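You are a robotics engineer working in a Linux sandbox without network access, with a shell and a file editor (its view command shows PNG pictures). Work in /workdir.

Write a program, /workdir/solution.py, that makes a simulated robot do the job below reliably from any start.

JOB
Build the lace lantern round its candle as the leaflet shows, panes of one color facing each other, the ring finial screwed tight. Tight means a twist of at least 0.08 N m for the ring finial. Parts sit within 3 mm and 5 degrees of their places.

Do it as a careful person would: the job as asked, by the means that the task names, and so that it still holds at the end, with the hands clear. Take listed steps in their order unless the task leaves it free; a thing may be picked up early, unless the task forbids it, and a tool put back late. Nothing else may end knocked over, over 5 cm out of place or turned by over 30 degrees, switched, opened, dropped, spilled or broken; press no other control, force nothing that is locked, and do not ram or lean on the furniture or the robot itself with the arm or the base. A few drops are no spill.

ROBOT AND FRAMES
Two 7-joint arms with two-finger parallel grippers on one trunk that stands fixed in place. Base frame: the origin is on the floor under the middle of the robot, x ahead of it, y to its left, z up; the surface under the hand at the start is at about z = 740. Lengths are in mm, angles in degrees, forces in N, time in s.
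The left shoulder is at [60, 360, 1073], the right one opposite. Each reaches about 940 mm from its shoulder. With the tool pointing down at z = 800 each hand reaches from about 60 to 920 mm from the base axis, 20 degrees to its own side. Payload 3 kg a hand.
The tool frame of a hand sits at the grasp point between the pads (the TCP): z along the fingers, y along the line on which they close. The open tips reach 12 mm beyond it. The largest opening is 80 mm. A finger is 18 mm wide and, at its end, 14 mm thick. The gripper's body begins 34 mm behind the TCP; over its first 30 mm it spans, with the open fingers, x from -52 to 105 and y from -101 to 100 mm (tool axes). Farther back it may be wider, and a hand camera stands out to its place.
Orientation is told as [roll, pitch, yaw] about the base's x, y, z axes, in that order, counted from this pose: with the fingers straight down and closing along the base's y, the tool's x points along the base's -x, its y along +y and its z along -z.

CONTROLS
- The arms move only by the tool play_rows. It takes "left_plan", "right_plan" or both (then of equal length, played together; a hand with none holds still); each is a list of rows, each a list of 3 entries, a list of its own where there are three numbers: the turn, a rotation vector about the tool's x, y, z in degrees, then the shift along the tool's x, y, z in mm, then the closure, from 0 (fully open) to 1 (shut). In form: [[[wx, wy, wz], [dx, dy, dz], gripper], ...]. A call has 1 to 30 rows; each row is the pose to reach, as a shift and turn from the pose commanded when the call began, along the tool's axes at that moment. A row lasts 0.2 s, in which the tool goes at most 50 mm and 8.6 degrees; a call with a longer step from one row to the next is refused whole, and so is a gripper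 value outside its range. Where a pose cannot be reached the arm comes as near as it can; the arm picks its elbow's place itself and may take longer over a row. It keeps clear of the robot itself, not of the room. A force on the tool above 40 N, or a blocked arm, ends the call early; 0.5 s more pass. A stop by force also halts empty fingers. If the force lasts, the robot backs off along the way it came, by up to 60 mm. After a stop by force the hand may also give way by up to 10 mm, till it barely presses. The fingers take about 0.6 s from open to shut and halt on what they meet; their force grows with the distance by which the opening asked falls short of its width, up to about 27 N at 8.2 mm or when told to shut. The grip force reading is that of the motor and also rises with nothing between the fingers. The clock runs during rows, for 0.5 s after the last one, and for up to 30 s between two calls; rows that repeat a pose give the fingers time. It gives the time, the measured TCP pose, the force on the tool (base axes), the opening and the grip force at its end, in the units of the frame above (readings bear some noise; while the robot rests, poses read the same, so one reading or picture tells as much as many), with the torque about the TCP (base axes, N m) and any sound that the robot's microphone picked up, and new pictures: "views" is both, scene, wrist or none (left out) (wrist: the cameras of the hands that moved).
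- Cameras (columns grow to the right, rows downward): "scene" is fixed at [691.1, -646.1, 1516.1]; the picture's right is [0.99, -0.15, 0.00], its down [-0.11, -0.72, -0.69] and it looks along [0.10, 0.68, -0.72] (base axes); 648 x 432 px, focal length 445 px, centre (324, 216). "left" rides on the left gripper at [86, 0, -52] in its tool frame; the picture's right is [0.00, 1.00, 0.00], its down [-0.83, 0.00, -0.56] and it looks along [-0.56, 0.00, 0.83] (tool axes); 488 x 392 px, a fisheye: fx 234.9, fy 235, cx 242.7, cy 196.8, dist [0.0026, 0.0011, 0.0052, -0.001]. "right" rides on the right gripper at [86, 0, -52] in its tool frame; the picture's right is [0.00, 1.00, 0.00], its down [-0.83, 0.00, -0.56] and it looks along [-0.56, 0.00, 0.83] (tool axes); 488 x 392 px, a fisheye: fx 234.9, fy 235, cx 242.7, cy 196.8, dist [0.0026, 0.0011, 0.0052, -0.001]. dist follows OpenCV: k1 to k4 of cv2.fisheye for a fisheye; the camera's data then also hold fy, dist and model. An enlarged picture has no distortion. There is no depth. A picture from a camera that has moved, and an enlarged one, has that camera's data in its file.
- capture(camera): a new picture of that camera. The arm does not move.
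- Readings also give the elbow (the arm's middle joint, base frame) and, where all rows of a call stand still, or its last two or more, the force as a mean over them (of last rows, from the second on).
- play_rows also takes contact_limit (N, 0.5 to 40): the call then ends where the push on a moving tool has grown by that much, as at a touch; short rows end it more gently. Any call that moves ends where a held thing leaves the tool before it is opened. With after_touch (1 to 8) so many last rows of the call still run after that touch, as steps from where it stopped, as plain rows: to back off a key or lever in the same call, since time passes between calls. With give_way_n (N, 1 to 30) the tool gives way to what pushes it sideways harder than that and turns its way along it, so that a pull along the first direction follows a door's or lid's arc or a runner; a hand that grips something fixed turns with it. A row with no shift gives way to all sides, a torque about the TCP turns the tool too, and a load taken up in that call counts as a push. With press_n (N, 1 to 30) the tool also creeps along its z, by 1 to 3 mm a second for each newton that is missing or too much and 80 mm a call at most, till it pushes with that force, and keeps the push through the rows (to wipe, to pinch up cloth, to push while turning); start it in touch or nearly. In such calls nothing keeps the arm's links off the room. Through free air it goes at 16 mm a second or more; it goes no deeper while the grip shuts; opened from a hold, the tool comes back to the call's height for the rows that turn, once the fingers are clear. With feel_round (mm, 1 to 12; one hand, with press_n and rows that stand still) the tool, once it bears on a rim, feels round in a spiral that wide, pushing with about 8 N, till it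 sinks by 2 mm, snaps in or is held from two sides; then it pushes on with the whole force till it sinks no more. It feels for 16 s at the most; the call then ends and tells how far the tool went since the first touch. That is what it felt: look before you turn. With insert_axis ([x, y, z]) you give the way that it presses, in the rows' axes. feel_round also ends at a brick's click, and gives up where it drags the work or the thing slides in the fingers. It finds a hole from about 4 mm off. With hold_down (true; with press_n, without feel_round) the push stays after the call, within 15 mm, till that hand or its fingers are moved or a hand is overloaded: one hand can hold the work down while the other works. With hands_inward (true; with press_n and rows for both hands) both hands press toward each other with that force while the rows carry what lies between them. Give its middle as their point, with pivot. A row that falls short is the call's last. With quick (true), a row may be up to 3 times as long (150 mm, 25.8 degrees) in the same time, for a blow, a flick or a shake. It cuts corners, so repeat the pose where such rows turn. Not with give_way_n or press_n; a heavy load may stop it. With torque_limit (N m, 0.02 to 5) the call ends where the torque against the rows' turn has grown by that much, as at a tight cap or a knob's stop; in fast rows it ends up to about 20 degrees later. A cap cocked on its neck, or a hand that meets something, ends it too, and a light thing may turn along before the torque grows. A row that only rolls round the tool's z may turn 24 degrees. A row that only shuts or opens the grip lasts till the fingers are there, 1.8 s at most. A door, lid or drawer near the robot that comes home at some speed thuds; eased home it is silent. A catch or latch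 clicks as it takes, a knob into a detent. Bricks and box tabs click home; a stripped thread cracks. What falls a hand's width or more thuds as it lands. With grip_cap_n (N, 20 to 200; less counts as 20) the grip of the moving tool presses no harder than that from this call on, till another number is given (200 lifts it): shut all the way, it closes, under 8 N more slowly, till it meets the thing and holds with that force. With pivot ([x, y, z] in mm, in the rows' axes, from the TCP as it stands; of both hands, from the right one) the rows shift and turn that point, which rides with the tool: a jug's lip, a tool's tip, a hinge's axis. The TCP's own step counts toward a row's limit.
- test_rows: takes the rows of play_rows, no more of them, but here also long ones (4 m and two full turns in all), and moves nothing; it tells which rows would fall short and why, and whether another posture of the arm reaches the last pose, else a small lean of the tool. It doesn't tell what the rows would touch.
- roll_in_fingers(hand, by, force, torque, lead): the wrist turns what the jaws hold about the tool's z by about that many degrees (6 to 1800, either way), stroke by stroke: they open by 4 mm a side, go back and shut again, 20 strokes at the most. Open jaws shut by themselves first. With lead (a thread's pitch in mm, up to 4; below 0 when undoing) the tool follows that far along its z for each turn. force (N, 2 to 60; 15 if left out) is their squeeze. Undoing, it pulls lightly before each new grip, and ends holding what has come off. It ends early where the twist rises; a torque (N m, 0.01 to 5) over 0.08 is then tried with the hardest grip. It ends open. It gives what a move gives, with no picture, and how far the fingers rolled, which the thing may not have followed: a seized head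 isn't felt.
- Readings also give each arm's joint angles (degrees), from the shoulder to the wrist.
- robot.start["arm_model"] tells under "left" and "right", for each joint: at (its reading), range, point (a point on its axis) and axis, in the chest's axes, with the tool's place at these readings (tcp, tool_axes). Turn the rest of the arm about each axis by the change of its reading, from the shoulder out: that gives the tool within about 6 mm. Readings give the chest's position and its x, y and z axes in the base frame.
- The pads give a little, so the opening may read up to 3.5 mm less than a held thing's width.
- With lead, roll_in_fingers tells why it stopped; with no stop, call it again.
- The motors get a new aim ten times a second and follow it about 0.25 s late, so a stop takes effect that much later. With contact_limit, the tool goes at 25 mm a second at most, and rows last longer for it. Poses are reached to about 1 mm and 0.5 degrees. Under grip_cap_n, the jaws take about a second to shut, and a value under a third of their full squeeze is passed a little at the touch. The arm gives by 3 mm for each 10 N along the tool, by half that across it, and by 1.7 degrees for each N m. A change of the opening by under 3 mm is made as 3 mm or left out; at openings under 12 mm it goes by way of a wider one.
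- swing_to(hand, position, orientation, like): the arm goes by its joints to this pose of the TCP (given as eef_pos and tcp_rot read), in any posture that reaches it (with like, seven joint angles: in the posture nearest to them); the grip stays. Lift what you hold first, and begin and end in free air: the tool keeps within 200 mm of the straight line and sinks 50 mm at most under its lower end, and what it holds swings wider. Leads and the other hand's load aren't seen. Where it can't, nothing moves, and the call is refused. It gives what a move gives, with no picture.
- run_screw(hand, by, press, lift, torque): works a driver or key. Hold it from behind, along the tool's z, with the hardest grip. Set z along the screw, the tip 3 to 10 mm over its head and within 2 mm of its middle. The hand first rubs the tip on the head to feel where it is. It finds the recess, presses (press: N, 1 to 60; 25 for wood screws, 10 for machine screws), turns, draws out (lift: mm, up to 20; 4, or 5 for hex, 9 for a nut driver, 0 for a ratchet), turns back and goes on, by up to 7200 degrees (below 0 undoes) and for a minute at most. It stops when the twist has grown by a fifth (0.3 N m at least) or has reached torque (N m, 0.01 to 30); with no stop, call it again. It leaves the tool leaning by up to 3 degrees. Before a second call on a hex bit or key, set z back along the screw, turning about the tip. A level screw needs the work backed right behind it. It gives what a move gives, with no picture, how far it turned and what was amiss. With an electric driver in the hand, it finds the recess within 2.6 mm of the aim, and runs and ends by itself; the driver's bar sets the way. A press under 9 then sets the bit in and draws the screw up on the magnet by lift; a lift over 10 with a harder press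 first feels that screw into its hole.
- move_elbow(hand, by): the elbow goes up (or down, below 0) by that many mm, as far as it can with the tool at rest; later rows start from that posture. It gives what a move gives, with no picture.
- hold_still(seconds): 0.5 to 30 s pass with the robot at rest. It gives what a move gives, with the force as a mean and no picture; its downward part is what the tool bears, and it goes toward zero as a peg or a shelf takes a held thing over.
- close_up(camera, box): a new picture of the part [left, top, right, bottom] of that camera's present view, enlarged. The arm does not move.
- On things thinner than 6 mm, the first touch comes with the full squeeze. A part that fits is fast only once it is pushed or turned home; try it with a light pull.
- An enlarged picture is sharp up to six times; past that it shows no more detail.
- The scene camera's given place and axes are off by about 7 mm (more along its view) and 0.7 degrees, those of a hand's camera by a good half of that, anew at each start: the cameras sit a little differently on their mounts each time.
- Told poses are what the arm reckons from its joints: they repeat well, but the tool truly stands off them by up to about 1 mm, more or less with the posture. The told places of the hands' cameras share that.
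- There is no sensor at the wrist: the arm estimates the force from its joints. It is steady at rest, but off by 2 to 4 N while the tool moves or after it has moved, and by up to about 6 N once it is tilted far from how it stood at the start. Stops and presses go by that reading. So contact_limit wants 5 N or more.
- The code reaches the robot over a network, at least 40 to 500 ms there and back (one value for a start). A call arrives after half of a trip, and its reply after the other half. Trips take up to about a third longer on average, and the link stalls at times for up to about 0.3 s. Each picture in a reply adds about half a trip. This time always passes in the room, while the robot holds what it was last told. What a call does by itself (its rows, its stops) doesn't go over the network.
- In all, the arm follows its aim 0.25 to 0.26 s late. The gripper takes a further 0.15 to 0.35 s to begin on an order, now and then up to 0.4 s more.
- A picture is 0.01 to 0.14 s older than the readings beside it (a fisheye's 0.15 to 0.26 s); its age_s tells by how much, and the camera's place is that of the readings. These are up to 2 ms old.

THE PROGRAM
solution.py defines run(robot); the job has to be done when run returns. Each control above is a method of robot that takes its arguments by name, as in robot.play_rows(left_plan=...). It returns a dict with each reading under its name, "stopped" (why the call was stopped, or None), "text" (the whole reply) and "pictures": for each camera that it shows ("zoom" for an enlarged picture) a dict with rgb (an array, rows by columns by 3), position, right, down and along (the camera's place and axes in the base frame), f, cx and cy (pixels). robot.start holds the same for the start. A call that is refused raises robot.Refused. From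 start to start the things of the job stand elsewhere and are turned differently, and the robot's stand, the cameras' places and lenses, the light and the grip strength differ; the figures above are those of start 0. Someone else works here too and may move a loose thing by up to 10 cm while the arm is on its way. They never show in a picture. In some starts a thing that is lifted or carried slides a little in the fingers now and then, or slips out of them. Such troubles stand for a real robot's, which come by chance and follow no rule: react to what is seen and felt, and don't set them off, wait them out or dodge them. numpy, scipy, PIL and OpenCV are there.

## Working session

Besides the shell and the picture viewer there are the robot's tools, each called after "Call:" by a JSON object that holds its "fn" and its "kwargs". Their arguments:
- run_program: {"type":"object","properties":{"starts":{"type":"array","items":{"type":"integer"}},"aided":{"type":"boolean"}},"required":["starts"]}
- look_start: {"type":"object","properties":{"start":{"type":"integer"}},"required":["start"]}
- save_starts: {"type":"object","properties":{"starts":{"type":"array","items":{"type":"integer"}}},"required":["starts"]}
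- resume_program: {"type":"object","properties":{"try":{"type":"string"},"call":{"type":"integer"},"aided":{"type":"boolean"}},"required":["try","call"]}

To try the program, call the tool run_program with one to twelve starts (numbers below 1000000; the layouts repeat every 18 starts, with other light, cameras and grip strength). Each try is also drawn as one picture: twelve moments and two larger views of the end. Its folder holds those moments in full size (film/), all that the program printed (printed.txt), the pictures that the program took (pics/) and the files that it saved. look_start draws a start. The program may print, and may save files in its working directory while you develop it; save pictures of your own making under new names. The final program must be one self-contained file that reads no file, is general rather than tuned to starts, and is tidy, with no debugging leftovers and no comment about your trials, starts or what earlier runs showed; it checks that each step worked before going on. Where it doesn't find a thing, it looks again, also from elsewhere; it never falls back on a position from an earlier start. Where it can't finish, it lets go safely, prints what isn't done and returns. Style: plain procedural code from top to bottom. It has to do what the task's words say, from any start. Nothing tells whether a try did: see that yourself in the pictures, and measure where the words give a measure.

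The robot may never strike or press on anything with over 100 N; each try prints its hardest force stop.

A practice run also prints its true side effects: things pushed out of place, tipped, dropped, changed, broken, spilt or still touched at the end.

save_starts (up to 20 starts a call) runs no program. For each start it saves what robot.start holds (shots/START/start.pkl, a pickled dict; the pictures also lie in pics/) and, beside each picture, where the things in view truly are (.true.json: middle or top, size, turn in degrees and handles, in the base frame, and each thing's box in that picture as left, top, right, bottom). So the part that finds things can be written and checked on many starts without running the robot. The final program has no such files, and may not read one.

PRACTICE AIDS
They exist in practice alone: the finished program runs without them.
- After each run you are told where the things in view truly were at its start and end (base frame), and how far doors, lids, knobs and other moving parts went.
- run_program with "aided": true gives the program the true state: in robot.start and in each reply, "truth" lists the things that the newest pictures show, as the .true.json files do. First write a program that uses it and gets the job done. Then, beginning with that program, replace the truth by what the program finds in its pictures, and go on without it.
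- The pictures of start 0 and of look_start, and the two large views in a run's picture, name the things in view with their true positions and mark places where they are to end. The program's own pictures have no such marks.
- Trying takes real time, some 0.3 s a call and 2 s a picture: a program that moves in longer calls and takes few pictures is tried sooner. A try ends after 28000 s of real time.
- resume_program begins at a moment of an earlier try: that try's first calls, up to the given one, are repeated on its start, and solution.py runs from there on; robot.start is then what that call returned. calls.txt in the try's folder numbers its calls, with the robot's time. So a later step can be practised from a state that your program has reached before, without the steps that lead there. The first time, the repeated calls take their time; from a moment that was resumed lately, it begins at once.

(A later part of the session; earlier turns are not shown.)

Call:
{"fn": "run_program", "kwargs": {"starts": [30,31,32,33,34,35], "aided": true}}

```text
start 30: the program ran to its end; ended at 7 s after 11 calls; force stops 0; side effects: none; picture: runs/018_start30/film.png
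truly, at the start (base frame, mm): lantern plinth middle [737.0, 57.0, 750.0], turned 55.0 degrees; candle socket middle [847.0, -30.0, 755.0], turned 49.0 degrees; votive candle middle [762.0, 306.0, 764.0], turned 129.0 degrees; grooved post middle [744.0, 397.0, 814.0], turned -76.0 degrees; grooved post middle [693.0, 385.0, 814.0], turned -76.0 degrees; grooved post middle [643.0, 373.0, 814.0], turned -76.0 degrees; grooved post middle [592.0, 360.0, 814.0], turned -76.0 degrees; pink lace pane middle [759.0, -205.0, 799.0], turned -83.0 degrees; teal lace pane middle [707.0, -211.0, 799.0], turned -83.0 degrees; teal lace pane middle [810.0, -198.0, 799.0], turned -83.0 degrees; pink lace pane middle [862.0, -191.0, 799.0], turned -83.0 degrees; crown frame middle [640.0, 243.0, 749.0], turned -55.0 degrees; lantern roof middle [665.0, -81.0, 770.0], turned -42.0 degrees; ring finial middle [613.0, 32.0, 747.0], turned 127.0 degrees; red satin spool middle [525.0, 738.0, 774.0], turned -169.0 degrees; purple satin spool middle [535.0, 685.0, 774.0], turned 11.0 degrees
truly, at the end (base frame, mm): lantern plinth middle [737.0, 57.0, 750.0], turned 55.0 degrees; candle socket middle [847.0, -30.0, 755.0], turned 49.0 degrees; votive candle middle [762.0, 306.0, 764.0], turned 129.0 degrees; grooved post middle [744.0, 397.0, 814.0], turned -76.0 degrees; grooved post middle [693.0, 385.0, 814.0], turned -76.0 degrees; grooved post middle [643.0, 373.0, 814.0], turned -76.0 degrees; grooved post middle [592.0, 360.0, 814.0], turned -76.0 degrees; pink lace pane middle [759.0, -205.0, 799.0], turned -83.0 degrees; teal lace pane middle [707.0, -211.0, 799.0], turned -83.0 degrees; teal lace pane middle [810.0, -198.0, 799.0], turned -83.0 degrees; pink lace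 pane middle [862.0, -191.0, 799.0], turned -83.0 degrees; crown frame middle [640.0, 243.0, 749.0], turned -55.0 degrees; lantern roof middle [665.0, -81.0, 770.0], turned -42.0 degrees; ring finial middle [613.0, 32.0, 747.0], turned 127.0 degrees; pane stand middle [787.0, -201.0, 750.0], turned 7.0 degrees; post stand middle [668.0, 379.0, 751.0], turned 14.0 degrees
None

start 31: the program ran to its end; ended at 4 s after 11 calls; force stops 0; side effects: none; picture: runs/018_start31/film.png
truly, at the start (base frame, mm): lantern plinth middle [742.0, 91.0, 750.0], turned -103.0 degrees; candle socket middle [886.0, -106.0, 755.0], turned 14.0 degrees; votive candle middle [568.0, 38.0, 764.0], turned -126.0 degrees; grooved post middle [722.0, 376.0, 814.0], turned -77.0 degrees; grooved post middle [672.0, 364.0, 814.0], turned -77.0 degrees; grooved post middle [621.0, 352.0, 814.0], turned -77.0 degrees; grooved post middle [571.0, 339.0, 814.0], turned -77.0 degrees; pink lace pane middle [751.0, -220.0, 799.0], turned -92.0 degrees; teal lace pane middle [699.0, -219.0, 799.0], turned -92.0 degrees; teal lace pane middle [803.0, -222.0, 799.0], turned -92.0 degrees; pink lace pane middle [855.0, -223.0, 799.0], turned -92.0 degrees; crown frame middle [603.0, 210.0, 749.0], turned -74.0 degrees; lantern roof middle [654.0, -88.0, 770.0], turned -88.0 degrees; ring finial middle [831.0, -34.0, 747.0], turned 100.0 degrees; post stand middle [647.0, 358.0, 751.0], turned 13.0 degrees; pane stand middle [779.0, -221.0, 750.0], turned -2.0 degrees
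truly, at the end (base frame, mm): lantern plinth middle [742.0, 91.0, 750.0], turned -103.0 degrees; candle socket middle [886.0, -106.0, 755.0], turned 14.0 degrees; votive candle middle [568.0, 38.0, 764.0], turned -126.0 degrees; grooved post middle [722.0, 376.0, 814.0], turned -77.0 degrees; grooved post middle [672.0, 364.0, 814.0], turned -77.0 degrees; grooved post middle [621.0, 352.0, 814.0], turned -77.0 degrees; grooved post middle [571.0, 339.0, 814.0], turned -77.0 degrees; pink lace pane middle [751.0, -220.0, 799.0], turned -92.0 degrees; teal lace pane middle [699.0, -219.0, 799.0], turned -92.0 degrees; teal lace pane middle [803.0, -222.0, 799.0], turned -92.0 degrees; pink lace pane middle [855.0, -223.0, 799.0], turned -92.0 degrees; crown frame middle [603.0, 210.0, 749.0], turned -74.0 degrees; lantern roof middle [654.0, -88.0, 770.0], turned -88.0 degrees; ring finial middle [831.0, -34.0, 747.0], turned 100.0 degrees; pane stand middle [779.0, -221.0, 750.0], turned -2.0 degrees; post stand middle [647.0, 358.0, 751.0], turned 13.0 degrees
None

start 32: the program ran to its end; ended at 6 s after 11 calls; force stops 0; side effects: none; picture: runs/018_start32/film.png
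truly, at the start (base frame, mm): lantern plinth middle [749.0, -198.0, 750.0], turned -51.0 degrees; candle socket middle [937.0, -360.0, 755.0], turned -4.0 degrees; votive candle middle [730.0, 214.0, 764.0], turned 135.0 degrees; grooved post middle [742.0, 93.0, 814.0], turned -83.0 degrees; grooved post middle [690.0, 87.0, 814.0], turned -83.0 degrees; grooved post middle [639.0, 81.0, 814.0], turned -83.0 degrees; grooved post middle [587.0, 74.0, 814.0], turned -83.0 degrees; pink lace pane middle [741.0, -491.0, 799.0], turned -79.0 degrees; teal lace pane middle [690.0, -501.0, 799.0], turned -79.0 degrees; teal lace pane middle [792.0, -481.0, 799.0], turned -79.0 degrees; pink lace pane middle [843.0, -471.0, 799.0], turned -79.0 degrees; crown frame middle [640.0, -44.0, 749.0], turned -74.0 degrees; lantern roof middle [692.0, -353.0, 770.0], turned -83.0 degrees; ring finial middle [881.0, -265.0, 747.0], turned 97.0 degrees; post stand middle [665.0, 84.0, 751.0], turned 7.0 degrees; purple satin spool middle [535.0, 402.0, 774.0], turned 11.0 degrees
truly, at the end (base frame, mm): lantern plinth middle [749.0, -198.0, 750.0], turned -51.0 degrees; candle socket middle [937.0, -360.0, 755.0], turned -4.0 degrees; votive candle middle [730.0, 214.0, 764.0], turned 135.0 degrees; grooved post middle [742.0, 93.0, 814.0], turned -83.0 degrees; grooved post middle [690.0, 87.0, 814.0], turned -83.0 degrees; grooved post middle [639.0, 81.0, 814.0], turned -83.0 degrees; grooved post middle [587.0, 74.0, 814.0], turned -83.0 degrees; pink lace pane middle [741.0, -491.0, 799.0], turned -79.0 degrees; teal lace pane middle [690.0, -501.0, 799.0], turned -79.0 degrees; teal lace pane middle [792.0, -481.0, 799.0], turned -79.0 degrees; pink lace pane middle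 [843.0, -471.0, 799.0], turned -79.0 degrees; crown frame middle [640.0, -44.0, 749.0], turned -74.0 degrees; lantern roof middle [692.0, -353.0, 770.0], turned -83.0 degrees; ring finial middle [881.0, -265.0, 747.0], turned 97.0 degrees; post stand middle [665.0, 84.0, 751.0], turned 7.0 degrees; purple satin spool middle [535.0, 402.0, 774.0], turned 11.0 degrees
None

start 33: the program ran to its end; ended at 6 s after 11 calls; force stops 0; side effects: none; picture: runs/018_start33/film.png
truly, at the start (base frame, mm): lantern plinth middle [746.0, 39.0, 750.0], turned -72.0 degrees; candle socket middle [781.0, -114.0, 755.0], turned 132.0 degrees; votive candle middle [831.0, 189.0, 764.0], turned -88.0 degrees; grooved post middle [693.0, 308.0, 814.0], turned -107.0 degrees; grooved post middle [644.0, 324.0, 814.0], turned -107.0 degrees; grooved post middle [594.0, 339.0, 814.0], turned -107.0 degrees; grooved post middle [544.0, 355.0, 814.0], turned -107.0 degrees; pink lace pane middle [777.0, -311.0, 799.0], turned -43.0 degrees; teal lace pane middle [741.0, -349.0, 799.0], turned -43.0 degrees; teal lace pane middle [812.0, -273.0, 799.0], turned -43.0 degrees; pink lace pane middle [848.0, -235.0, 799.0], turned -43.0 degrees; crown frame middle [603.0, 140.0, 749.0], turned -74.0 degrees; lantern roof middle [656.0, -176.0, 770.0], turned -38.0 degrees; ring finial middle [585.0, -67.0, 747.0], turned -6.0 degrees; post stand middle [619.0, 332.0, 751.0], turned -17.0 degrees; pane stand middle [796.0, -290.0, 750.0], turned 47.0 degrees
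truly, at the end (base frame, mm): lantern plinth middle [746.0, 39.0, 750.0], turned -72.0 degrees; candle socket middle [781.0, -114.0, 755.0], turned 132.0 degrees; votive candle middle [831.0, 189.0, 764.0], turned -88.0 degrees; grooved post middle [693.0, 308.0, 814.0], turned -107.0 degrees; grooved post middle [644.0, 324.0, 814.0], turned -107.0 degrees; grooved post middle [594.0, 339.0, 814.0], turned -107.0 degrees; grooved post middle [544.0, 355.0, 814.0], turned -107.0 degrees; pink lace pane middle [777.0, -311.0, 799.0], turned -43.0 degrees; teal lace pane middle [741.0, -349.0, 799.0], turned -43.0 degrees; teal lace pane middle [812.0, -273.0, 799.0], turned -43.0 degrees; pink lace pane middle [848.0, -235.0, 799.0], turned -43.0 degrees; crown frame middle [603.0, 140.0, 749.0], turned -74.0 degrees; lantern roof middle [656.0, -176.0, 770.0], turned -38.0 degrees; ring finial middle [585.0, -67.0, 747.0], turned -6.0 degrees; post stand middle [619.0, 332.0, 751.0], turned -17.0 degrees; pane stand middle [796.0, -290.0, 750.0], turned 47.0 degrees
None

start 34: the program ran to its end; ended at 4 s after 11 calls; force stops 0; side effects: none; picture: runs/018_start34/film.png
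truly, at the start (base frame, mm): lantern plinth middle [730.0, 21.0, 750.0], turned -48.0 degrees; candle socket middle [844.0, -195.0, 755.0], turned -5.0 degrees; votive candle middle [735.0, 335.0, 764.0], turned -154.0 degrees; grooved post middle [701.0, 259.0, 814.0], turned -73.0 degrees; grooved post middle [652.0, 244.0, 814.0], turned -73.0 degrees; grooved post middle [602.0, 228.0, 814.0], turned -73.0 degrees; grooved post middle [553.0, 212.0, 814.0], turned -73.0 degrees; pink lace pane middle [705.0, -314.0, 799.0], turned -79.0 degrees; teal lace pane middle [654.0, -324.0, 799.0], turned -79.0 degrees; teal lace pane middle [756.0, -304.0, 799.0], turned -79.0 degrees; pink lace pane middle [807.0, -294.0, 799.0], turned -79.0 degrees; crown frame middle [601.0, 132.0, 749.0], turned -77.0 degrees; lantern roof middle [656.0, -176.0, 770.0], turned -83.0 degrees; ring finial middle [573.0, -59.0, 747.0], turned 126.0 degrees; post stand middle [627.0, 236.0, 751.0], turned 17.0 degrees; purple satin spool middle [499.0, 579.0, 774.0], turned 11.0 degrees
truly, at the end (base frame, mm): lantern plinth middle [730.0, 21.0, 750.0], turned -48.0 degrees; candle socket middle [844.0, -195.0, 755.0], turned -5.0 degrees; votive candle middle [735.0, 335.0, 764.0], turned -154.0 degrees; grooved post middle [701.0, 259.0, 814.0], turned -73.0 degrees; grooved post middle [652.0, 244.0, 814.0], turned -73.0 degrees; grooved post middle [602.0, 228.0, 814.0], turned -73.0 degrees; grooved post middle [553.0, 212.0, 814.0], turned -73.0 degrees; pink lace pane middle [705.0, -314.0, 799.0], turned -79.0 degrees; teal lace pane middle [654.0, -324.0, 799.0], turned -79.0 degrees; teal lace pane middle [756.0, -304.0, 799.0], turned -79.0 degrees; pink lace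 pane middle [807.0, -294.0, 799.0], turned -79.0 degrees; crown frame middle [601.0, 132.0, 749.0], turned -77.0 degrees; lantern roof middle [656.0, -176.0, 770.0], turned -83.0 degrees; ring finial middle [573.0, -59.0, 747.0], turned 126.0 degrees; post stand middle [627.0, 236.0, 751.0], turned 17.0 degrees; pane stand middle [733.0, -309.0, 750.0], turned 11.0 degrees
None

start 35: the program ran to its end; ended at 7 s after 11 calls; force stops 0; side effects: none; picture: runs/018_start35/film.png
truly, at the start (base frame, mm): lantern plinth middle [755.0, 26.0, 750.0], turned -65.0 degrees; candle socket middle [854.0, -84.0, 755.0], turned 31.0 degrees; votive candle middle [598.0, 45.0, 764.0], turned 2.0 degrees; grooved post middle [776.0, 378.0, 814.0], turned -79.0 degrees; grooved post middle [725.0, 368.0, 814.0], turned -79.0 degrees; grooved post middle [674.0, 358.0, 814.0], turned -79.0 degrees; grooved post middle [623.0, 348.0, 814.0], turned -79.0 degrees; pink lace pane middle [762.0, -273.0, 799.0], turned -78.0 degrees; teal lace pane middle [711.0, -284.0, 799.0], turned -78.0 degrees; teal lace pane middle [813.0, -263.0, 799.0], turned -78.0 degrees; pink lace pane middle [863.0, -252.0, 799.0], turned -78.0 degrees; crown frame middle [639.0, 175.0, 749.0], turned -74.0 degrees; lantern roof middle [692.0, -141.0, 770.0], turned -83.0 degrees; ring finial middle [637.0, -22.0, 747.0], turned 89.0 degrees; post stand middle [700.0, 363.0, 751.0], turned 11.0 degrees; pane stand middle [789.0, -267.0, 750.0], turned 12.0 degrees
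truly, at the end (base frame, mm): lantern plinth middle [755.0, 26.0, 750.0], turned -65.0 degrees; candle socket middle [854.0, -84.0, 755.0], turned 31.0 degrees; votive candle middle [598.0, 45.0, 764.0], turned 2.0 degrees; grooved post middle [776.0, 378.0, 814.0], turned -79.0 degrees; grooved post middle [725.0, 368.0, 814.0], turned -79.0 degrees; grooved post middle [674.0, 358.0, 814.0], turned -79.0 degrees; grooved post middle [623.0, 348.0, 814.0], turned -79.0 degrees; pink lace pane middle [762.0, -273.0, 799.0], turned -78.0 degrees; teal lace pane middle [711.0, -284.0, 799.0], turned -78.0 degrees; teal lace pane middle [813.0, -263.0, 799.0], turned -78.0 degrees; pink lace pane middle [863.0, -252.0, 799.0], turned -78.0 degrees; crown frame middle [639.0, 175.0, 749.0], turned -74.0 degrees; lantern roof middle [692.0, -141.0, 770.0], turned -83.0 degrees; ring finial middle [637.0, -22.0, 747.0], turned 89.0 degrees; pane stand middle [789.0, -267.0, 750.0], turned 12.0 degrees; post stand middle [700.0, 363.0, 751.0], turned 11.0 degrees
None
```

```bash
cd /workdir; wc -l src/*.py dev/*.py; cat src/a_base.py src/b_models.py
```

```text
   67 src/a_base.py
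  160 src/b_models.py
  138 src/c_motion.py
  289 src/d_vision.py
  177 src/e_plan.py
   50 dev/base0.py
   16 dev/col.py
   28 dev/dbg.py
   23 dev/lay.py
   11 dev/m1.py
   32 dev/m2.py
   35 dev/m3.py
   16 dev/m4.py
   62 dev/meas.py
   16 dev/mont.py
   27 dev/off.py
   43 dev/shape.py
   14 dev/t1.py
   27 dev/t2.py
   22 dev/t3.py
   40 dev/t4.py
    8 dev/x1.py
   45 dev/xlib.py
 1346 total
"""Builds the lace lantern: plinth, socket, candle, posts, panes, crown frame, roof, ring finial.

Lengths are in mm, angles in degrees; a pose is a 4 x 4 matrix in the base frame.
"""
import itertools

import cv2
import numpy as np
from numpy.linalg import inv, norm
from scipy.ndimage import gaussian_filter1d
from scipy.spatial import ConvexHull
from scipy.spatial.transform import Rotation

HANDS = ("left", "right")
OTHER = {"left": "right", "right": "left"}
SIDE = {"left": 1, "right": -1}
UP = np.array([0.0, 0.0, 1.0])


class Trouble(Exception):
    """A step did not work out; the text says what was seen or felt."""


# ---------------------------------------------------------------- poses

def pose_of(shift=(0, 0, 0), turn=(0, 0, 0)):
    pose = np.eye(4)
    pose[:3, :3] = cv2.Rodrigues(np.radians(np.asarray(turn, float)))[0]
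    pose[:3, 3] = shift
    return pose


def move(x=0.0, y=0.0, z=0.0):
    return pose_of((x, y, z))


def spin(x=0.0, y=0.0, z=0.0):
    return pose_of(turn=(x, y, z))


def carry(pose, points):
    return np.asarray(points, float) @ pose[:3, :3].T + pose[:3, 3]


def turn_of(pose):
    return Rotation.from_matrix(pose[:3, :3]).as_rotvec(degrees=True)


def yaw_of(pose):
    return np.degrees(np.arctan2(pose[1, 0], pose[0, 0]))


def lean_of(pose):
    return np.degrees(np.arccos(np.clip(pose[2, 2], -1, 1)))


def gap(a, b):
    """Distance and angle between two poses."""
    return norm(a[:3, 3] - b[:3, 3]), norm(turn_of(inv(a) @ b))


def unit(v):
    return v / np.maximum(norm(v, axis=-1, keepdims=True), 1e-9)


DOWN = spin(y=180)
MOUNT = move(86.3, 0, -52) @ spin(y=-34.23) @ spin(z=90)


# ---------------------------------------------------------------- shapes
# A model holds edge samples (point, tangent, radius of a round outline) and convex solids.

def line(a, b, radius=0.0, step=3.0):
    a, b = np.array(a, float), np.array(b, float)
    count = max(1, int((norm(b - a) - 1) / step))
    along = 0.5 + (np.arange(count) - (count - 1) / 2) * step / norm(b - a)
    return np.c_[a + along[:, None] * (b - a), np.tile(unit(b - a), (count, 1)), np.full(count, radius)]


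def oblong(half_x, half_y, z, x=0.0, y=0.0):
    return np.array([[x + i * half_x, y + j * half_y, z] for i, j in ((1, 1), (-1, 1), (-1, -1), (1, -1))], float)


def disc(radius, z, count=16):
    angle = np.arange(count) * 2 * np.pi / count
    return np.c_[radius * np.cos(angle), radius * np.sin(angle), np.full(count, z)]


def loop(corners, step=3.0):
    return np.vstack([line(a, b, step=step) for a, b in zip(corners, np.roll(corners, -1, 0))])


def rungs(lower, upper, step=3.0):
    return np.vstack([line(a, b, step=step) for a, b in zip(lower, upper)])


def circle(radius, z, count=40, tube=0.0):
    points = disc(radius, z, count)
    return np.c_[points, unit(np.cross(UP, points)), np.full(count, tube)]


def flanks(radius, low, high):
    return np.vstack([line((0, 0, low), (0, 0, high), side * radius, 1.5) for side in (1, -1)])


def block(x, y, z):
    return np.array(list(itertools.product(x, y, z)), float)


def drum(radius, low, high):
    return np.r_[disc(radius, low), disc(radius, high)]


def cage(half_x, half_y, low, high):
    lower, upper = oblong(half_x, half_y, low), oblong(half_x, half_y, high)
    return np.r_[loop(lower), loop(upper), rungs(lower, upper)]


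def placed(pose, edges):
    return np.c_[carry(pose, edges[:, :3]), edges[:, 3:6] @ pose[:3, :3].T, edges[:, 6]]


def model(edges, solids, **more):
    faces = [np.unique(ConvexHull(corners).equations.round(4), axis=0) for corners in solids]
    return dict(more, edges=np.vstack(edges), faces=faces, solids=solids, corners=np.vstack(solids))


QUARTERS = [spin(z=90 * k) for k in range(4)]
POCKETS = oblong(42, 42, 20)
SLOTS = (-78, -26, 26, 78)


def plinth_model():
    return model([cage(59, 59, 0, 20), circle(24.5, 20)] + [loop(oblong(9.3, 9.3, 20, x, y)) for x, y, _ in POCKETS],
                 [block((-59, 59), (-59, 59), (0, 20))], period=90, colour="brown",
                 spots=np.r_[oblong(54, 20, 20), oblong(20, 54, 20), disc(34, 20, 8), oblong(54, 54, 20)])


def socket_model():
    return model([circle(24, 30), circle(20.4, 30), circle(24, 0), flanks(24, 0, 30)], [drum(24, 0, 30)],
                 period=0, colour="gold", spots=np.r_[disc(21, 30, 8), disc(10, 30, 4)])


def candle_model():
    return model([circle(18.3, 47.2), circle(18.3, 0.3), flanks(18.35, 0, 47)], [drum(18.3, 0, 47.2)],
                 period=0, colour="yellow", spots=np.r_[disc(13, 48, 8), disc(8, 20, 4)])


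def post_model():
    notch = np.array([[9, -9], [9, -2.7], [5, -2.7], [5, 2.7], [9, 2.7]])
    section = np.vstack([carry(quarter, np.c_[notch, np.zeros(5)]) for quarter in QUARTERS])
    lips = section[abs(section).max(1) > 8]
    return model([loop(section, 1.5), loop(section + 136 * UP, 1.5), rungs(lips, lips + 136 * UP, 6)],
                 [block((-9, 9), (-9, 9), (0, 136))], period=90, colour="white",
                 spots=np.r_[oblong(5.5, 5.5, 136), oblong(2, 2, 136), oblong(5, 5, 110), oblong(5, 5, 80)])


def pane_model(colour):
    return model([cage(2, 36.5, 0, 109)], [block((-2, 2), (-36.5, 36.5), (0, 109))], period=180, colour=colour,
                 spots=np.r_[block([0], np.linspace(-33, 33, 7), [107]), block([0], (-33, 33), (95, 80))])


def frame_model():
    bars = [carry(quarter, block((27, 57), (-57, 57), (0, 18))) for quarter in QUARTERS]
    return model([cage(57, 57, 0, 18), cage(27, 27, 0, 18)], bars, period=90, colour="brown",
                 spots=np.r_[oblong(52, 20, 18), oblong(20, 52, 18), oblong(33, 33, 18), oblong(52, 52, 18)])


def roof_model(eave=12.5, neck=36.7, top=51.7, half=12.0):
    eaves, shoulders = oblong(50, 50, eave), oblong(half, half, neck)
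    return model([loop(oblong(50, 50, 9)), loop(eaves), rungs(eaves, shoulders), cage(half, half, neck, top)],
                 [np.r_[oblong(50, 50, 9), eaves, shoulders], block((-half, half), (-half, half), (neck, top)),
                  block((-26.5, 26.5), (-26.5, 26.5), (0, 9)), drum(3, top, 61)],
                 period=90, colour="teal", spots=np.r_[oblong(44, 44, 15), oblong(44, 15, 15), oblong(15, 44, 15)])


def finial_model(hub=11.8, middle=26.7, bend=13.1, wire=2.7):
    ring = move(z=middle) @ spin(x=90)
    rims = [placed(ring, circle(bend, 0, 28, side * wire)) for side in (1, -1)]
    arcs = [carry(ring @ spin(z=30 * k) @ move(bend) @ spin(x=90), drum(wire - 0.3, -3.5, 3.5)) for k in range(12)]
    return model(rims + [circle(10, 0, 24), circle(10, hub, 24), flanks(10, 0, hub)], [drum(10, 0, hub)] + arcs,
                 period=180, colour="gold", spots=np.r_[carry(ring, disc(bend, 0, 10)), disc(5, 6, 4)])


def stand_model(length, breadth, height):
    return model([cage(length / 2, breadth / 2, 0, height)],
                 [block((-length / 2, length / 2), (-breadth / 2, breadth / 2), (0, height))])


def rack_model(stand, part, foot, colour, spots):
    """A stand together with the four parts that it holds."""
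    seats = [move(x, 0, foot) for x in SLOTS]
    return model([stand["edges"]] + [placed(seat, part["edges"][::2]) for seat in seats if colour == "white"],
                 stand["solids"] + [carry(seat, part["corners"]) for seat in seats], period=180, colour=colour,
                 spots=np.vstack([carry(seat, spots) for seat in seats]), seats=seats)


def finger_model(opening):
    """The borders between the black pads and the white fingers, and what of the hand hides things."""
    edges, solids = [], [block((-33, 33), (-101, 101), (-105, -33))]
    for side in (1, -1):
        pose = np.diag([1.0, side, 1, 1]) @ move(y=opening / 2)
        edges += [placed(pose, line((8.58, 9.49, 8), (8.75, 9.41, -5), step=0.7)),
                  placed(pose, line((7, 8.11, -5), (-7, 8.0, -5.06), step=0.7))]
        solids += [carry(pose, block((-9, 9), (0, 14), (-5, 12))),
                   carry(pose, np.r_[block((-9, 9), (8, 15), [-5]), block((-10.5, 10.5), (12, 27), (-20, -34))])]
    return model(edges, solids)


MODELS = {"plinth": plinth_model(), "socket": socket_model(), "candle": candle_model(), "post": post_model(),
          "teal": pane_model("teal"), "pink": pane_model("pink"), "frame": frame_model(), "roof": roof_model(),
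          "finial": finial_model(), "poststand": stand_model(200, 52, 22), "panestand": stand_model(196, 94, 20)}
MODELS["lantern"] = model([np.zeros((0, 7))], [block((-59, 59), (-59, 59), (0, 150)), drum(17, 150, 200)])
MODELS["postrack"] = rack_model(MODELS["poststand"], MODELS["post"], 6, "white", oblong(4, 4, 136))
MODELS["panerack"] = rack_model(MODELS["panestand"], MODELS["teal"], 5, "pane", block([0], (-32, 32), (80, 98)))


def kind(name):
    return name.split()[0]


def shape(name):
    return MODELS[kind(name)]


def corners(name, pose):
    return carry(pose, shape(name)["corners"])
```

```bash
cd /workdir; cat src/c_motion.py src/d_vision.py
```

```text
# ---------------------------------------------------------------- the arms

LINK = {}                              # the robot and its latest readings
AT = {}                                # where each tool is
OPENING = {}                           # the opening last asked of each gripper
BIAS = {}                              # what a pose reading lacks to agree with the camera's place


def call(control, **arguments):
    reply = getattr(LINK["robot"], control)(**arguments)
    LINK.update({k: v for k, v in reply.items() if k.startswith(HANDS)})
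    return reply


def told(hand):
    pose = np.eye(4)
    pose[:3, :3] = Rotation.from_euler("xyz", LINK[hand + "_tcp_rot"], degrees=True).as_matrix()
    pose[:3, 3] = np.array(LINK[hand + "_eef_pos"]) + BIAS[hand]
    return pose @ DOWN


def width(hand):
    return LINK[hand + "_gripper_width"]


def shoulder(hand):
    return np.array([60.0, 360.0 * SIDE[hand], 1073.0])


def bearing(hand, point):
    return np.degrees(np.arctan2(point[1] - shoulder(hand)[1], point[0] - shoulder(hand)[0]))


def split(hand, tool):
    """A tool pose as place, lean (a level rotation vector) and yaw within the wrist's range."""
    axis = np.cross(-UP, tool[:3, 2])
    lean = unit(axis) * np.degrees(np.arctan2(norm(axis), -tool[2, 2]))
    middle = bearing(hand, tool[:3, 3]) - 45 * SIDE[hand]
    yaw = (yaw_of(pose_of(turn=-lean) @ tool @ DOWN) - middle + 180) % 360 - 180 + middle
    return np.r_[tool[:3, 3], lean, yaw]


def join(parts):
    return pose_of(parts[:3], parts[3:6]) @ spin(z=parts[6]) @ DOWN


def way(hand, start, goal, speed=220.0):
    """Poses, one a row, that lead smoothly from start to goal."""
    a, b = split(hand, start), split(hand, goal)
    rows = max(norm((b - a)[:3]) / (speed * 0.2), (norm((b - a)[3:6]) + abs(b[6] - a[6])) / 8.0)
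    if rows < 0.02:
        return [goal]
    ramp = int(min(3, np.ceil(2 * rows)))
    pace = np.convolve(np.ones(int(np.ceil(rows))), np.ones(ramp))
    return [join(a + (b - a) * s) for s in np.cumsum(pace) / pace.sum()]


def play(paths, **options):
    """Plays a list of poses for each hand named; gives the reason for an early end, or None."""
    count = max(len(path) for path in paths.values())
    paths = {hand: path + path[-1:] * (count - len(path)) for hand, path in paths.items()}
    done = 0
    while done < count:
        end = min(count, done + 30)
        while any(gap(AT[hand], pose)[1] > 170 for hand in paths for pose in paths[hand][done:end]):
            end -= 1
        plans = {}
        for hand, path in paths.items():
            steps = [inv(AT[hand]) @ pose for pose in path[done:end]]
            plans[hand + "_plan"] = [[turn_of(s).tolist(), s[:3, 3].tolist(), 1 - OPENING[hand] / 80] for s in steps]
        stopped = call("play_rows", **plans, **options)["stopped"]
        for hand, path in paths.items():
            distance, angle = gap(told(hand), path[end - 1])
            if not stopped and (distance > 4 or angle > 2):
                stopped = "the %s hand fell short" % hand
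            AT[hand] = told(hand) if stopped else path[end - 1]
        if stopped:
            return stopped
        done = end
    return None


def go(hand, *goals, speed=220.0):
    """Moves through free air by way of the given poses."""
    path = []
    for goal in goals:
        path += way(hand, path[-1] if path else AT[hand], goal, speed)
    stopped = play({hand: path})
    if stopped:
        raise Trouble("the %s hand was stopped on its way: %s" % (hand, stopped))


def jaws(hand, opening):
    OPENING[hand] = float(np.clip(opening, 0, 80))
    play({hand: [AT[hand]]})
    return width(hand)


# ---------------------------------------------------------------- pictures

LENS = {}                              # each hand camera's fisheye data
EYE = {}                               # each hand camera's true pose on its tool


def camera_pose(picture):
    u, _, vt = np.linalg.svd(np.c_[picture["right"], picture["down"], picture["along"]])
    pose = move(*picture["position"])
    pose[:3, :3] = u @ vt
    return pose


def photo(hand, points, margin=4.0):
    """An enlarged picture from a hand's camera that takes in the given points."""
    lens = LENS[hand]
    seen = carry(inv(AT[hand] @ EYE[hand]), points)
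    angle = np.minimum(np.arctan2(norm(seen[:, :2], axis=1), seen[:, 2]), 0.85)
    pixels = unit(seen[:, :2]) * angle[:, None] * lens["f"] + [lens["cx"], lens["cy"]]
    size = np.array(lens["rgb"].shape[1::-1], float)
    middle = (pixels.min(0) + pixels.max(0)) / 2
    half = np.maximum(np.ptp(pixels, axis=0) / 2 + margin, 32)
    box = np.r_[np.clip(middle - half, 0, size - 40), np.clip(middle + half, 40, size)]
    picture = call("close_up", camera=hand, box=box.tolist())["pictures"]["zoom"]
    AT[hand] = camera_pose(picture) @ inv(MOUNT)
    return {"image": picture["rgb"].astype(np.float32), "f": picture["f"], "hand": hand, "tool": AT[hand],
            "centre": np.array([picture["cx"], picture["cy"]]) - 0.5, "width": width(hand)}


def wake(robot):
    LINK.clear()
    LINK.update(robot.start, robot=robot)
    for hand in HANDS:
        LENS[hand] = robot.start["pictures"][hand]
        AT[hand] = camera_pose(LENS[hand]) @ inv(MOUNT)
        BIAS[hand] = AT[hand][:3, 3] - robot.start[hand + "_eef_pos"]
        EYE[hand] = MOUNT
        OPENING[hand] = 80.0


# ---------------------------------------------------------------- seeing edges

WORLD = {}                             # the pose of each thing found
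TINT = {}                              # the mat's colour in each hand's camera
MAT = {}                               # the outline of the mat
TABLE = 740.0


def eye_of(view):
    return view["tool"] @ EYE[view["hand"]]


def project(view, points):
    seen = carry(inv(eye_of(view)), points)
    return view["f"] * seen[..., :2] / np.maximum(seen[..., 2:], 1.0) + view["centre"]


def rays(view, pixels):
    return np.c_[(pixels - view["centre"]) / view["f"], np.ones(len(pixels))] @ eye_of(view)[:3, :3].T


def within(view, pixels, border=4):
    return ((pixels > border) & (pixels < np.array(view["image"].shape[1::-1]) - 1 - border)).all(-1)


def hidden(points, eye, solid, pose, grown):
    """Which points the solids of a model, grown by so much, hide from the eye."""
    points, eye = carry(inv(pose), points), carry(inv(pose), eye)
    result = np.zeros(len(points), bool)
    for faces in solid["faces"]:
        near = points @ faces[:, :3].T + faces[:, 3] - grown
        slope = (eye - points) @ faces[:, :3].T + 1e-9
        enter = np.where(slope < 0, -near / slope, 0).max(1).clip(0)
        result |= enter < np.where(slope > 0, -near / slope, 1).min(1).clip(None, 1)
    return result


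def screens(view, *but):
    """What may stand between the camera and a thing: the hand and all else that is known."""
    if "fingers" not in view:
        view["fingers"] = finger_model(view["width"])
    return [(view["fingers"], view["tool"])] + [(shape(n), pose) for n, pose in WORLD.items() if n not in but]


def outline(view, solid, pose, others):
    """The edge samples of a model that the view shows: points, pixels and normals in the picture."""
    edges, eye = placed(pose, solid["edges"]), eye_of(view)[:3, 3]
    points, tangents, radius = edges[:, :3], edges[:, 3:6], edges[:, 6:]
    toward = eye - points
    across = toward - tangents * (toward * tangents).sum(1, keepdims=True)
    sine = np.clip(radius / norm(across, axis=1, keepdims=True), -0.9, 0.9)
    points = points + radius * (sine * unit(across) + np.sqrt(1 - sine ** 2) * np.cross(tangents, unit(across)))
    keep = within(view, project(view, points)) & (norm(across, axis=1) > 0.2 * norm(toward, axis=1))
    keep &= (points - eye) @ eye_of(view)[:3, 2] > 20
    for other, place, grown in [(solid, pose, -0.25)] + [(other, place, 1.0) for other, place in others]:
        keep[keep] = ~hidden(points[keep], eye, other, place, grown)
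    pixels = project(view, points[keep])
    along = unit(project(view, points[keep] + 0.1 * tangents[keep]) - pixels)
    return points[keep], pixels, np.c_[along[:, 1], -along[:, 0]]


def nearest_edges(view, pixels, normals, reach):
    """For each pixel the clearest edge within reach along its normal, and whether there is one."""
    steps = np.arange(-np.ceil(reach.max()) - 3, np.ceil(reach.max()) + 3.1, 0.5)
    along, profile = np.c_[-normals[:, 1], normals[:, 0]], 0
    for k in (-2, -1, 0, 1, 2):
        at = (pixels[:, None] + steps[:, None] * normals[:, None] + k * along[:, None]).astype(np.float32)
        profile = profile + cv2.remap(view["image"], at, None, cv2.INTER_CUBIC, borderMode=cv2.BORDER_REPLICATE) / 5
    slope = 2 * norm(gaussian_filter1d(profile, 1.4, axis=1, order=1), axis=2)
    peak = (slope >= np.roll(slope, 1, 1)) & (slope > np.roll(slope, -1, 1)) & (abs(steps) <= reach[:, None])
    worth = peak * (slope > 2.5) * slope / (slope + 15) * np.exp(-(steps / reach[:, None]) ** 2)
    best, row = worth.argmax(1).clip(1, len(steps) - 2), np.arange(len(pixels))
    before, at, after = slope[row, best - 1], slope[row, best], slope[row, best + 1]
    offset = steps[best] + 0.25 * np.clip((before - after) / np.minimum(before - 2 * at + after, -1e-6), -2, 2)
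    return pixels + offset[:, None] * normals, worth[row, best] > 0


def sightings(view, solid, pose, others, reach):
    """A row for each edge sample in view: point, normal and offset of the plane it is seen in, noise, found."""
    points, pixels, normals = outline(view, solid, pose, others)
    if not len(points):
        return np.zeros((0, 9))
    eye = eye_of(view)[:3, 3]
    pixel = (points - eye) @ eye_of(view)[:3, 2] / view["f"]
    seen, found = nearest_edges(view, pixels, normals, np.clip(reach / pixel, 1.5 + reach / 2, 25))
    planes = unit(np.cross(rays(view, seen), rays(view, seen + np.c_[-normals[:, 1], normals[:, 0]])))
    return np.c_[points, planes, planes @ eye, np.hypot(0.25 * pixel, 0.15), found]


def fit(views, solid, pose, spread, but=None, pivot=None, start=None, reaches=(2.5, 1.6, 1.0, 0.6, 0.6)):
    """Draws a model onto the edges in the views; gives its pose and the share of its edges that were found.

    It may shift along and turn about the axes of pivot by about spread. Things not in but may hide it.
    """
    pivot = move(*pose[:3, 3]) if pivot is None else pivot
    prior, pose, share = pose, pose if start is None else start, 0.0
    for reach in reaches:
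        rows = np.vstack([sightings(v, solid, pose, [] if but is None else screens(v, *but), reach) for v in views])
        count, rows = len(rows), rows[rows[:, 8] > 0]
        if len(rows) < 12:
            return pose, 0.0
        own, planes, noise = carry(inv(pose), rows[:, :3]), rows[:, 3:6], rows[:, 7]
        for _ in range(4):
            points = carry(pose, own)
            error = (points * planes).sum(1) - rows[:, 6]
            weight = min(1, 20 / len(rows)) / noise ** 2 / (1 + (error / (noise + reach / 5)) ** 2) ** 2
            levers = np.cross(points - pivot[:3, 3], planes) * np.pi / 180
            slopes = np.c_[planes @ pivot[:3, :3], levers @ pivot[:3, :3]]
            moved = inv(pivot) @ pose @ inv(prior) @ pivot
            stiffness = 1 / np.square(spread)
            step = np.linalg.solve(slopes.T * weight @ slopes + np.diag(stiffness),
                                   -slopes.T @ (weight * error) - stiffness * np.r_[moved[:3, 3], turn_of(moved)])
            pose = pivot @ pose_of(step[:3], step[3:]) @ inv(pivot) @ pose
        share = (abs(error) < 2.5 * noise).sum() / count
    return pose, share


def edge_maps(view, shrink):
    """How clearly an edge runs through each pixel of the shrunk picture, for eight directions."""
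    if ("edges", shrink) not in view:
        image = cv2.resize(view["image"], None, fx=1 / shrink, fy=1 / shrink, interpolation=cv2.INTER_AREA)
        dx, dy = cv2.Sobel(image, -1, 1, 0) / 8, cv2.Sobel(image, -1, 0, 1) / 8
        slopes = np.array([norm(dx * np.cos(a) + dy * np.sin(a), axis=2) for a in np.arange(8) * np.pi / 8], "f4")
        clear = np.maximum(slopes - 1.5 * np.roll(slopes, 4, 0) - 1, 0)
        view["edges", shrink] = np.array([cv2.GaussianBlur(c / (c + 8), (0, 0), 0.6) for c in clear])
    return view["edges", shrink]


def match(view, solid, pose, others, moves, grain):
    """How well the model's edges meet the picture's after each of these small moves; grain is their spacing."""
    points, _, normals = outline(view, solid, pose, others)
    if len(points) < 12:
        return np.zeros(len(moves))
    skip = len(points) // 150 + 1
    points, normals = points[::skip], normals[::skip]
    pixel = np.median((points - eye_of(view)[:3, 3]) @ eye_of(view)[:3, 2]) / view["f"]
    shrink = int(np.clip(round(0.6 * grain / pixel), 1, 10))
    maps = edge_maps(view, shrink)
    direction = np.round(np.arctan2(normals[:, 1], normals[:, 0]) * 8 / np.pi).astype(int) % 8
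    moved = points @ moves[:, :3, :3].transpose(0, 2, 1) + moves[:, None, :3, 3]
    at = ((project(view, moved) + 0.5) / shrink).astype(int).clip(0, np.array(maps.shape[:0:-1]) - 1)
    return maps[direction, at[..., 1], at[..., 0]].mean(1)


def nudges(pivot, *ranges):
    """All combinations of three shifts along and three turns about the axes of pivot, as moves."""
    grid = np.array(list(itertools.product(*ranges)), float)
    moves = np.tile(np.eye(4), (len(grid), 1, 1))
    moves[:, :3, :3], moves[:, :3, 3] = Rotation.from_rotvec(grid[:, 3:], degrees=True).as_matrix(), grid[:, :3]
    return pivot @ moves @ inv(pivot)


def span(half, step):
    return np.arange(-(half // step), half // step + 1) * step


def calibrate(hand):
    """Finds how the camera truly sits on the hand from where it sees the open fingers."""
    views = [photo(hand, carry(AT[hand], block((-9, 9), (side * 40, side * 58), (-8, 12))), 18) for side in (1, -1)]
    tool, fingers = AT[hand], dict(finger_model(80), faces=[])
    moves = nudges(tool @ MOUNT, span(10, 1), span(10, 1), span(10, 2), [0], [0], [0])
    worth = sum(match(view, fingers, tool, [], moves, 1.0) for view in views)
    tries = [fit(views, fingers, tool, (4, 4, 4, 0.4, 0.4, 0.4), pivot=tool @ MOUNT, start=moves[k] @ tool,
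                 reaches=(1.2, 0.8, 0.5, 0.4)) for k in np.argsort(-worth)[:4]]
    seen, share = max(tries, key=lambda result: result[1])
    if share > 0.6:
        EYE[hand] = inv(seen) @ tool @ MOUNT
    return share > 0.6


# ---------------------------------------------------------------- finding things

def chroma(view):
    logs = np.log(cv2.GaussianBlur(view["image"], (0, 0), 0.8) + 3)
    return np.dstack([logs[..., 0] - logs[..., 1], logs[..., 2] - logs[..., 1]])


def learn_tint(view):
    values = chroma(view).reshape(-1, 2)
    bluish = (values[:, 1] - values[:, 0] > 0.12) & (values[:, 0] > -0.4)
    TINT[view["hand"]] = np.median(values[bluish if bluish.any() else ~bluish], axis=0)


def colours(view):
    """A mask for each colour, judged against that of the mat."""
    if "colours" not in view:
        red, blue = np.moveaxis(chroma(view) - TINT[view["hand"]], 2, 0)
        view["colours"] = {"mat": (abs(red) < 0.15) & (blue - red > -0.14) & (blue < 0.2),
                           "white": (abs(red - 0.08) < 0.16) & (abs(blue + 0.22) < 0.15),
                           "brown": (red > 0.3) & (red < 0.7) & (blue < -0.35) & (blue > -0.95),
                           "yellow": (red > 0.02) & (red < 0.38) & (blue < -0.55) & (blue > -1.3),
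                           "gold": (red > 0.0) & (blue < -0.6),
                           "teal": (red < -0.25) & (blue > -0.4), "pink": (red > 0.27) & (blue > -0.18)}
        view["colours"]["pane"] = view["colours"]["teal"] | view["colours"]["pink"]
    return view["colours"]


def shows(view, mask, points):
    pixels = project(view, points)
    inside = within(view, pixels, 0)
    at = np.where(inside[..., None], pixels + 0.5, 0).astype(int)
    return mask[at[..., 1], at[..., 0]] & inside


def cover(view, things):
    """The pixels that these models cover."""
    mask = np.zeros(view["image"].shape[:2], np.uint8)
    for solid, pose in things:
        for points in solid["solids"]:
            if (carry(inv(eye_of(view)) @ pose, points)[:, 2] > 5).all():
                cv2.fillConvexPoly(mask, cv2.convexHull(project(view, carry(pose, points)).round().astype("i4")), 1)
    return mask > 0


def likeness(view, name, pose):
    """How far the colours inside and round a thing's outline agree with it being there, from 0 to 1."""
    solid, masks = shape(name), colours(view)
    inside, known = cover(view, [(solid, pose)]), cover(view, screens(view, name))
    scale = view["f"] / norm(pose[:3, 3] - eye_of(view)[:3, 3])
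    distance = cv2.distanceTransform((~inside).astype(np.uint8), cv2.DIST_L2, 3)
    halo = (distance > 1 + 1.5 * scale) & (distance < 2 + 5 * scale) & ~known
    if (inside & ~known).sum() < 20 or not halo.any():
        return 0.0
    whole = within(view, project(view, corners(name, pose)), 0).mean()
    tinted = shows(view, masks[solid["colour"]], carry(pose, solid["spots"])).mean()
    return whole * np.sqrt(tinted) * (1 - masks["mat"][inside & ~known].mean()) * (1 - masks[solid["colour"]][halo].mean())


def resting(name, tilt=0.0, roll=0.0, height=0.0):
    """A thing's pose when it rests tilted so, with its middle over the origin."""
    pose = spin(y=tilt) @ spin(z=roll)
    points = corners(name, pose)
    return move(*-(points.min(0) + points.max(0))[:2] / 2, height - points[:, 2].min()) @ pose


def usual_rest(name):
    """How a thing is laid out, and after how many degrees that looks the same again."""
    if kind(name) == "finial":
        return resting(name, 103, 90), 360
    return resting(name, height={"post": 6, "teal": 5, "pink": 5}.get(kind(name), 0)), shape(name)["period"]


def search(view, name, rest, period, cells, count=4):
    """The likeliest poses of a thing that rests so on one of these cells of the table."""
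    solid, found = shape(name), []
    spots = carry(rest, solid["spots"])
    mask = colours(view)[solid["colour"]] & ~cover(view, screens(view, name))
    breadth = np.ptp(corners(name, rest)[:, :2], axis=0).max()
    for yaw in np.arange(0, period or 1, np.clip(480 / breadth, 3, 10)):
        turned = carry(spin(z=yaw), spots)
        likely = cells[shows(view, mask, cells[:, None] + turned[[0, len(spots) // 2, -1]]).sum(1) > 1]
        share = shows(view, mask, likely[:, None] + turned).mean(1)
        likely, share = likely[share > 0.6], share[share > 0.6]
        tiles = (likely[:, 0] // 60) * 1000 + likely[:, 1] // 60
        for tile in np.unique(tiles):
            places = likely[tiles == tile]
            moves = np.tile(np.eye(4), (len(places), 1, 1))
            moves[:, :3, 3] = places - places.mean(0)
            pose = move(*places.mean(0)) @ spin(z=yaw) @ rest
            worth = match(view, solid, pose, screens(view, *WORLD), moves, 3.0) * (0.5 + share[tiles == tile])
            found.append((worth.max(), moves[worth.argmax()] @ pose))
    best = []
    for _, pose in sorted(found, key=lambda item: -item[0]):
        if len(best) < count and all(gap(pose, other)[0] > 10 for other in best):
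            best.append(pose)
    return best


def grid(low, high, step):
    x, y = np.meshgrid(np.arange(low[0], high[0], step), np.arange(low[1], high[1], step), indexing="ij")
    return np.c_[x.ravel(), y.ravel(), np.full(x.size, TABLE)]


def find_mat(views):
    """Notes the outline of the mat that the work lies on."""
    cells = grid((400, -800), (1100, 800), 4)
    seen = np.any([shows(view, colours(view)["mat"], cells) for view in views], axis=0).reshape(175, -1).astype(np.uint8)
    count, labels = cv2.connectedComponents(cv2.morphologyEx(seen, cv2.MORPH_OPEN, np.ones((3, 3))))
    sizes = np.bincount(labels.ravel())[1:]
    if count < 2 or sizes.max() < 1000:
        raise Trouble("the mat is not in view")
    MAT["sides"] = ConvexHull(cells[labels.ravel() == sizes.argmax() + 1, :2]).equations


def on_mat(points):
    """How far inside the mat's outline the points lie."""
    return -(points[..., :2] @ MAT["sides"][:, :2].T + MAT["sides"][:, 2]).max(-1)
```

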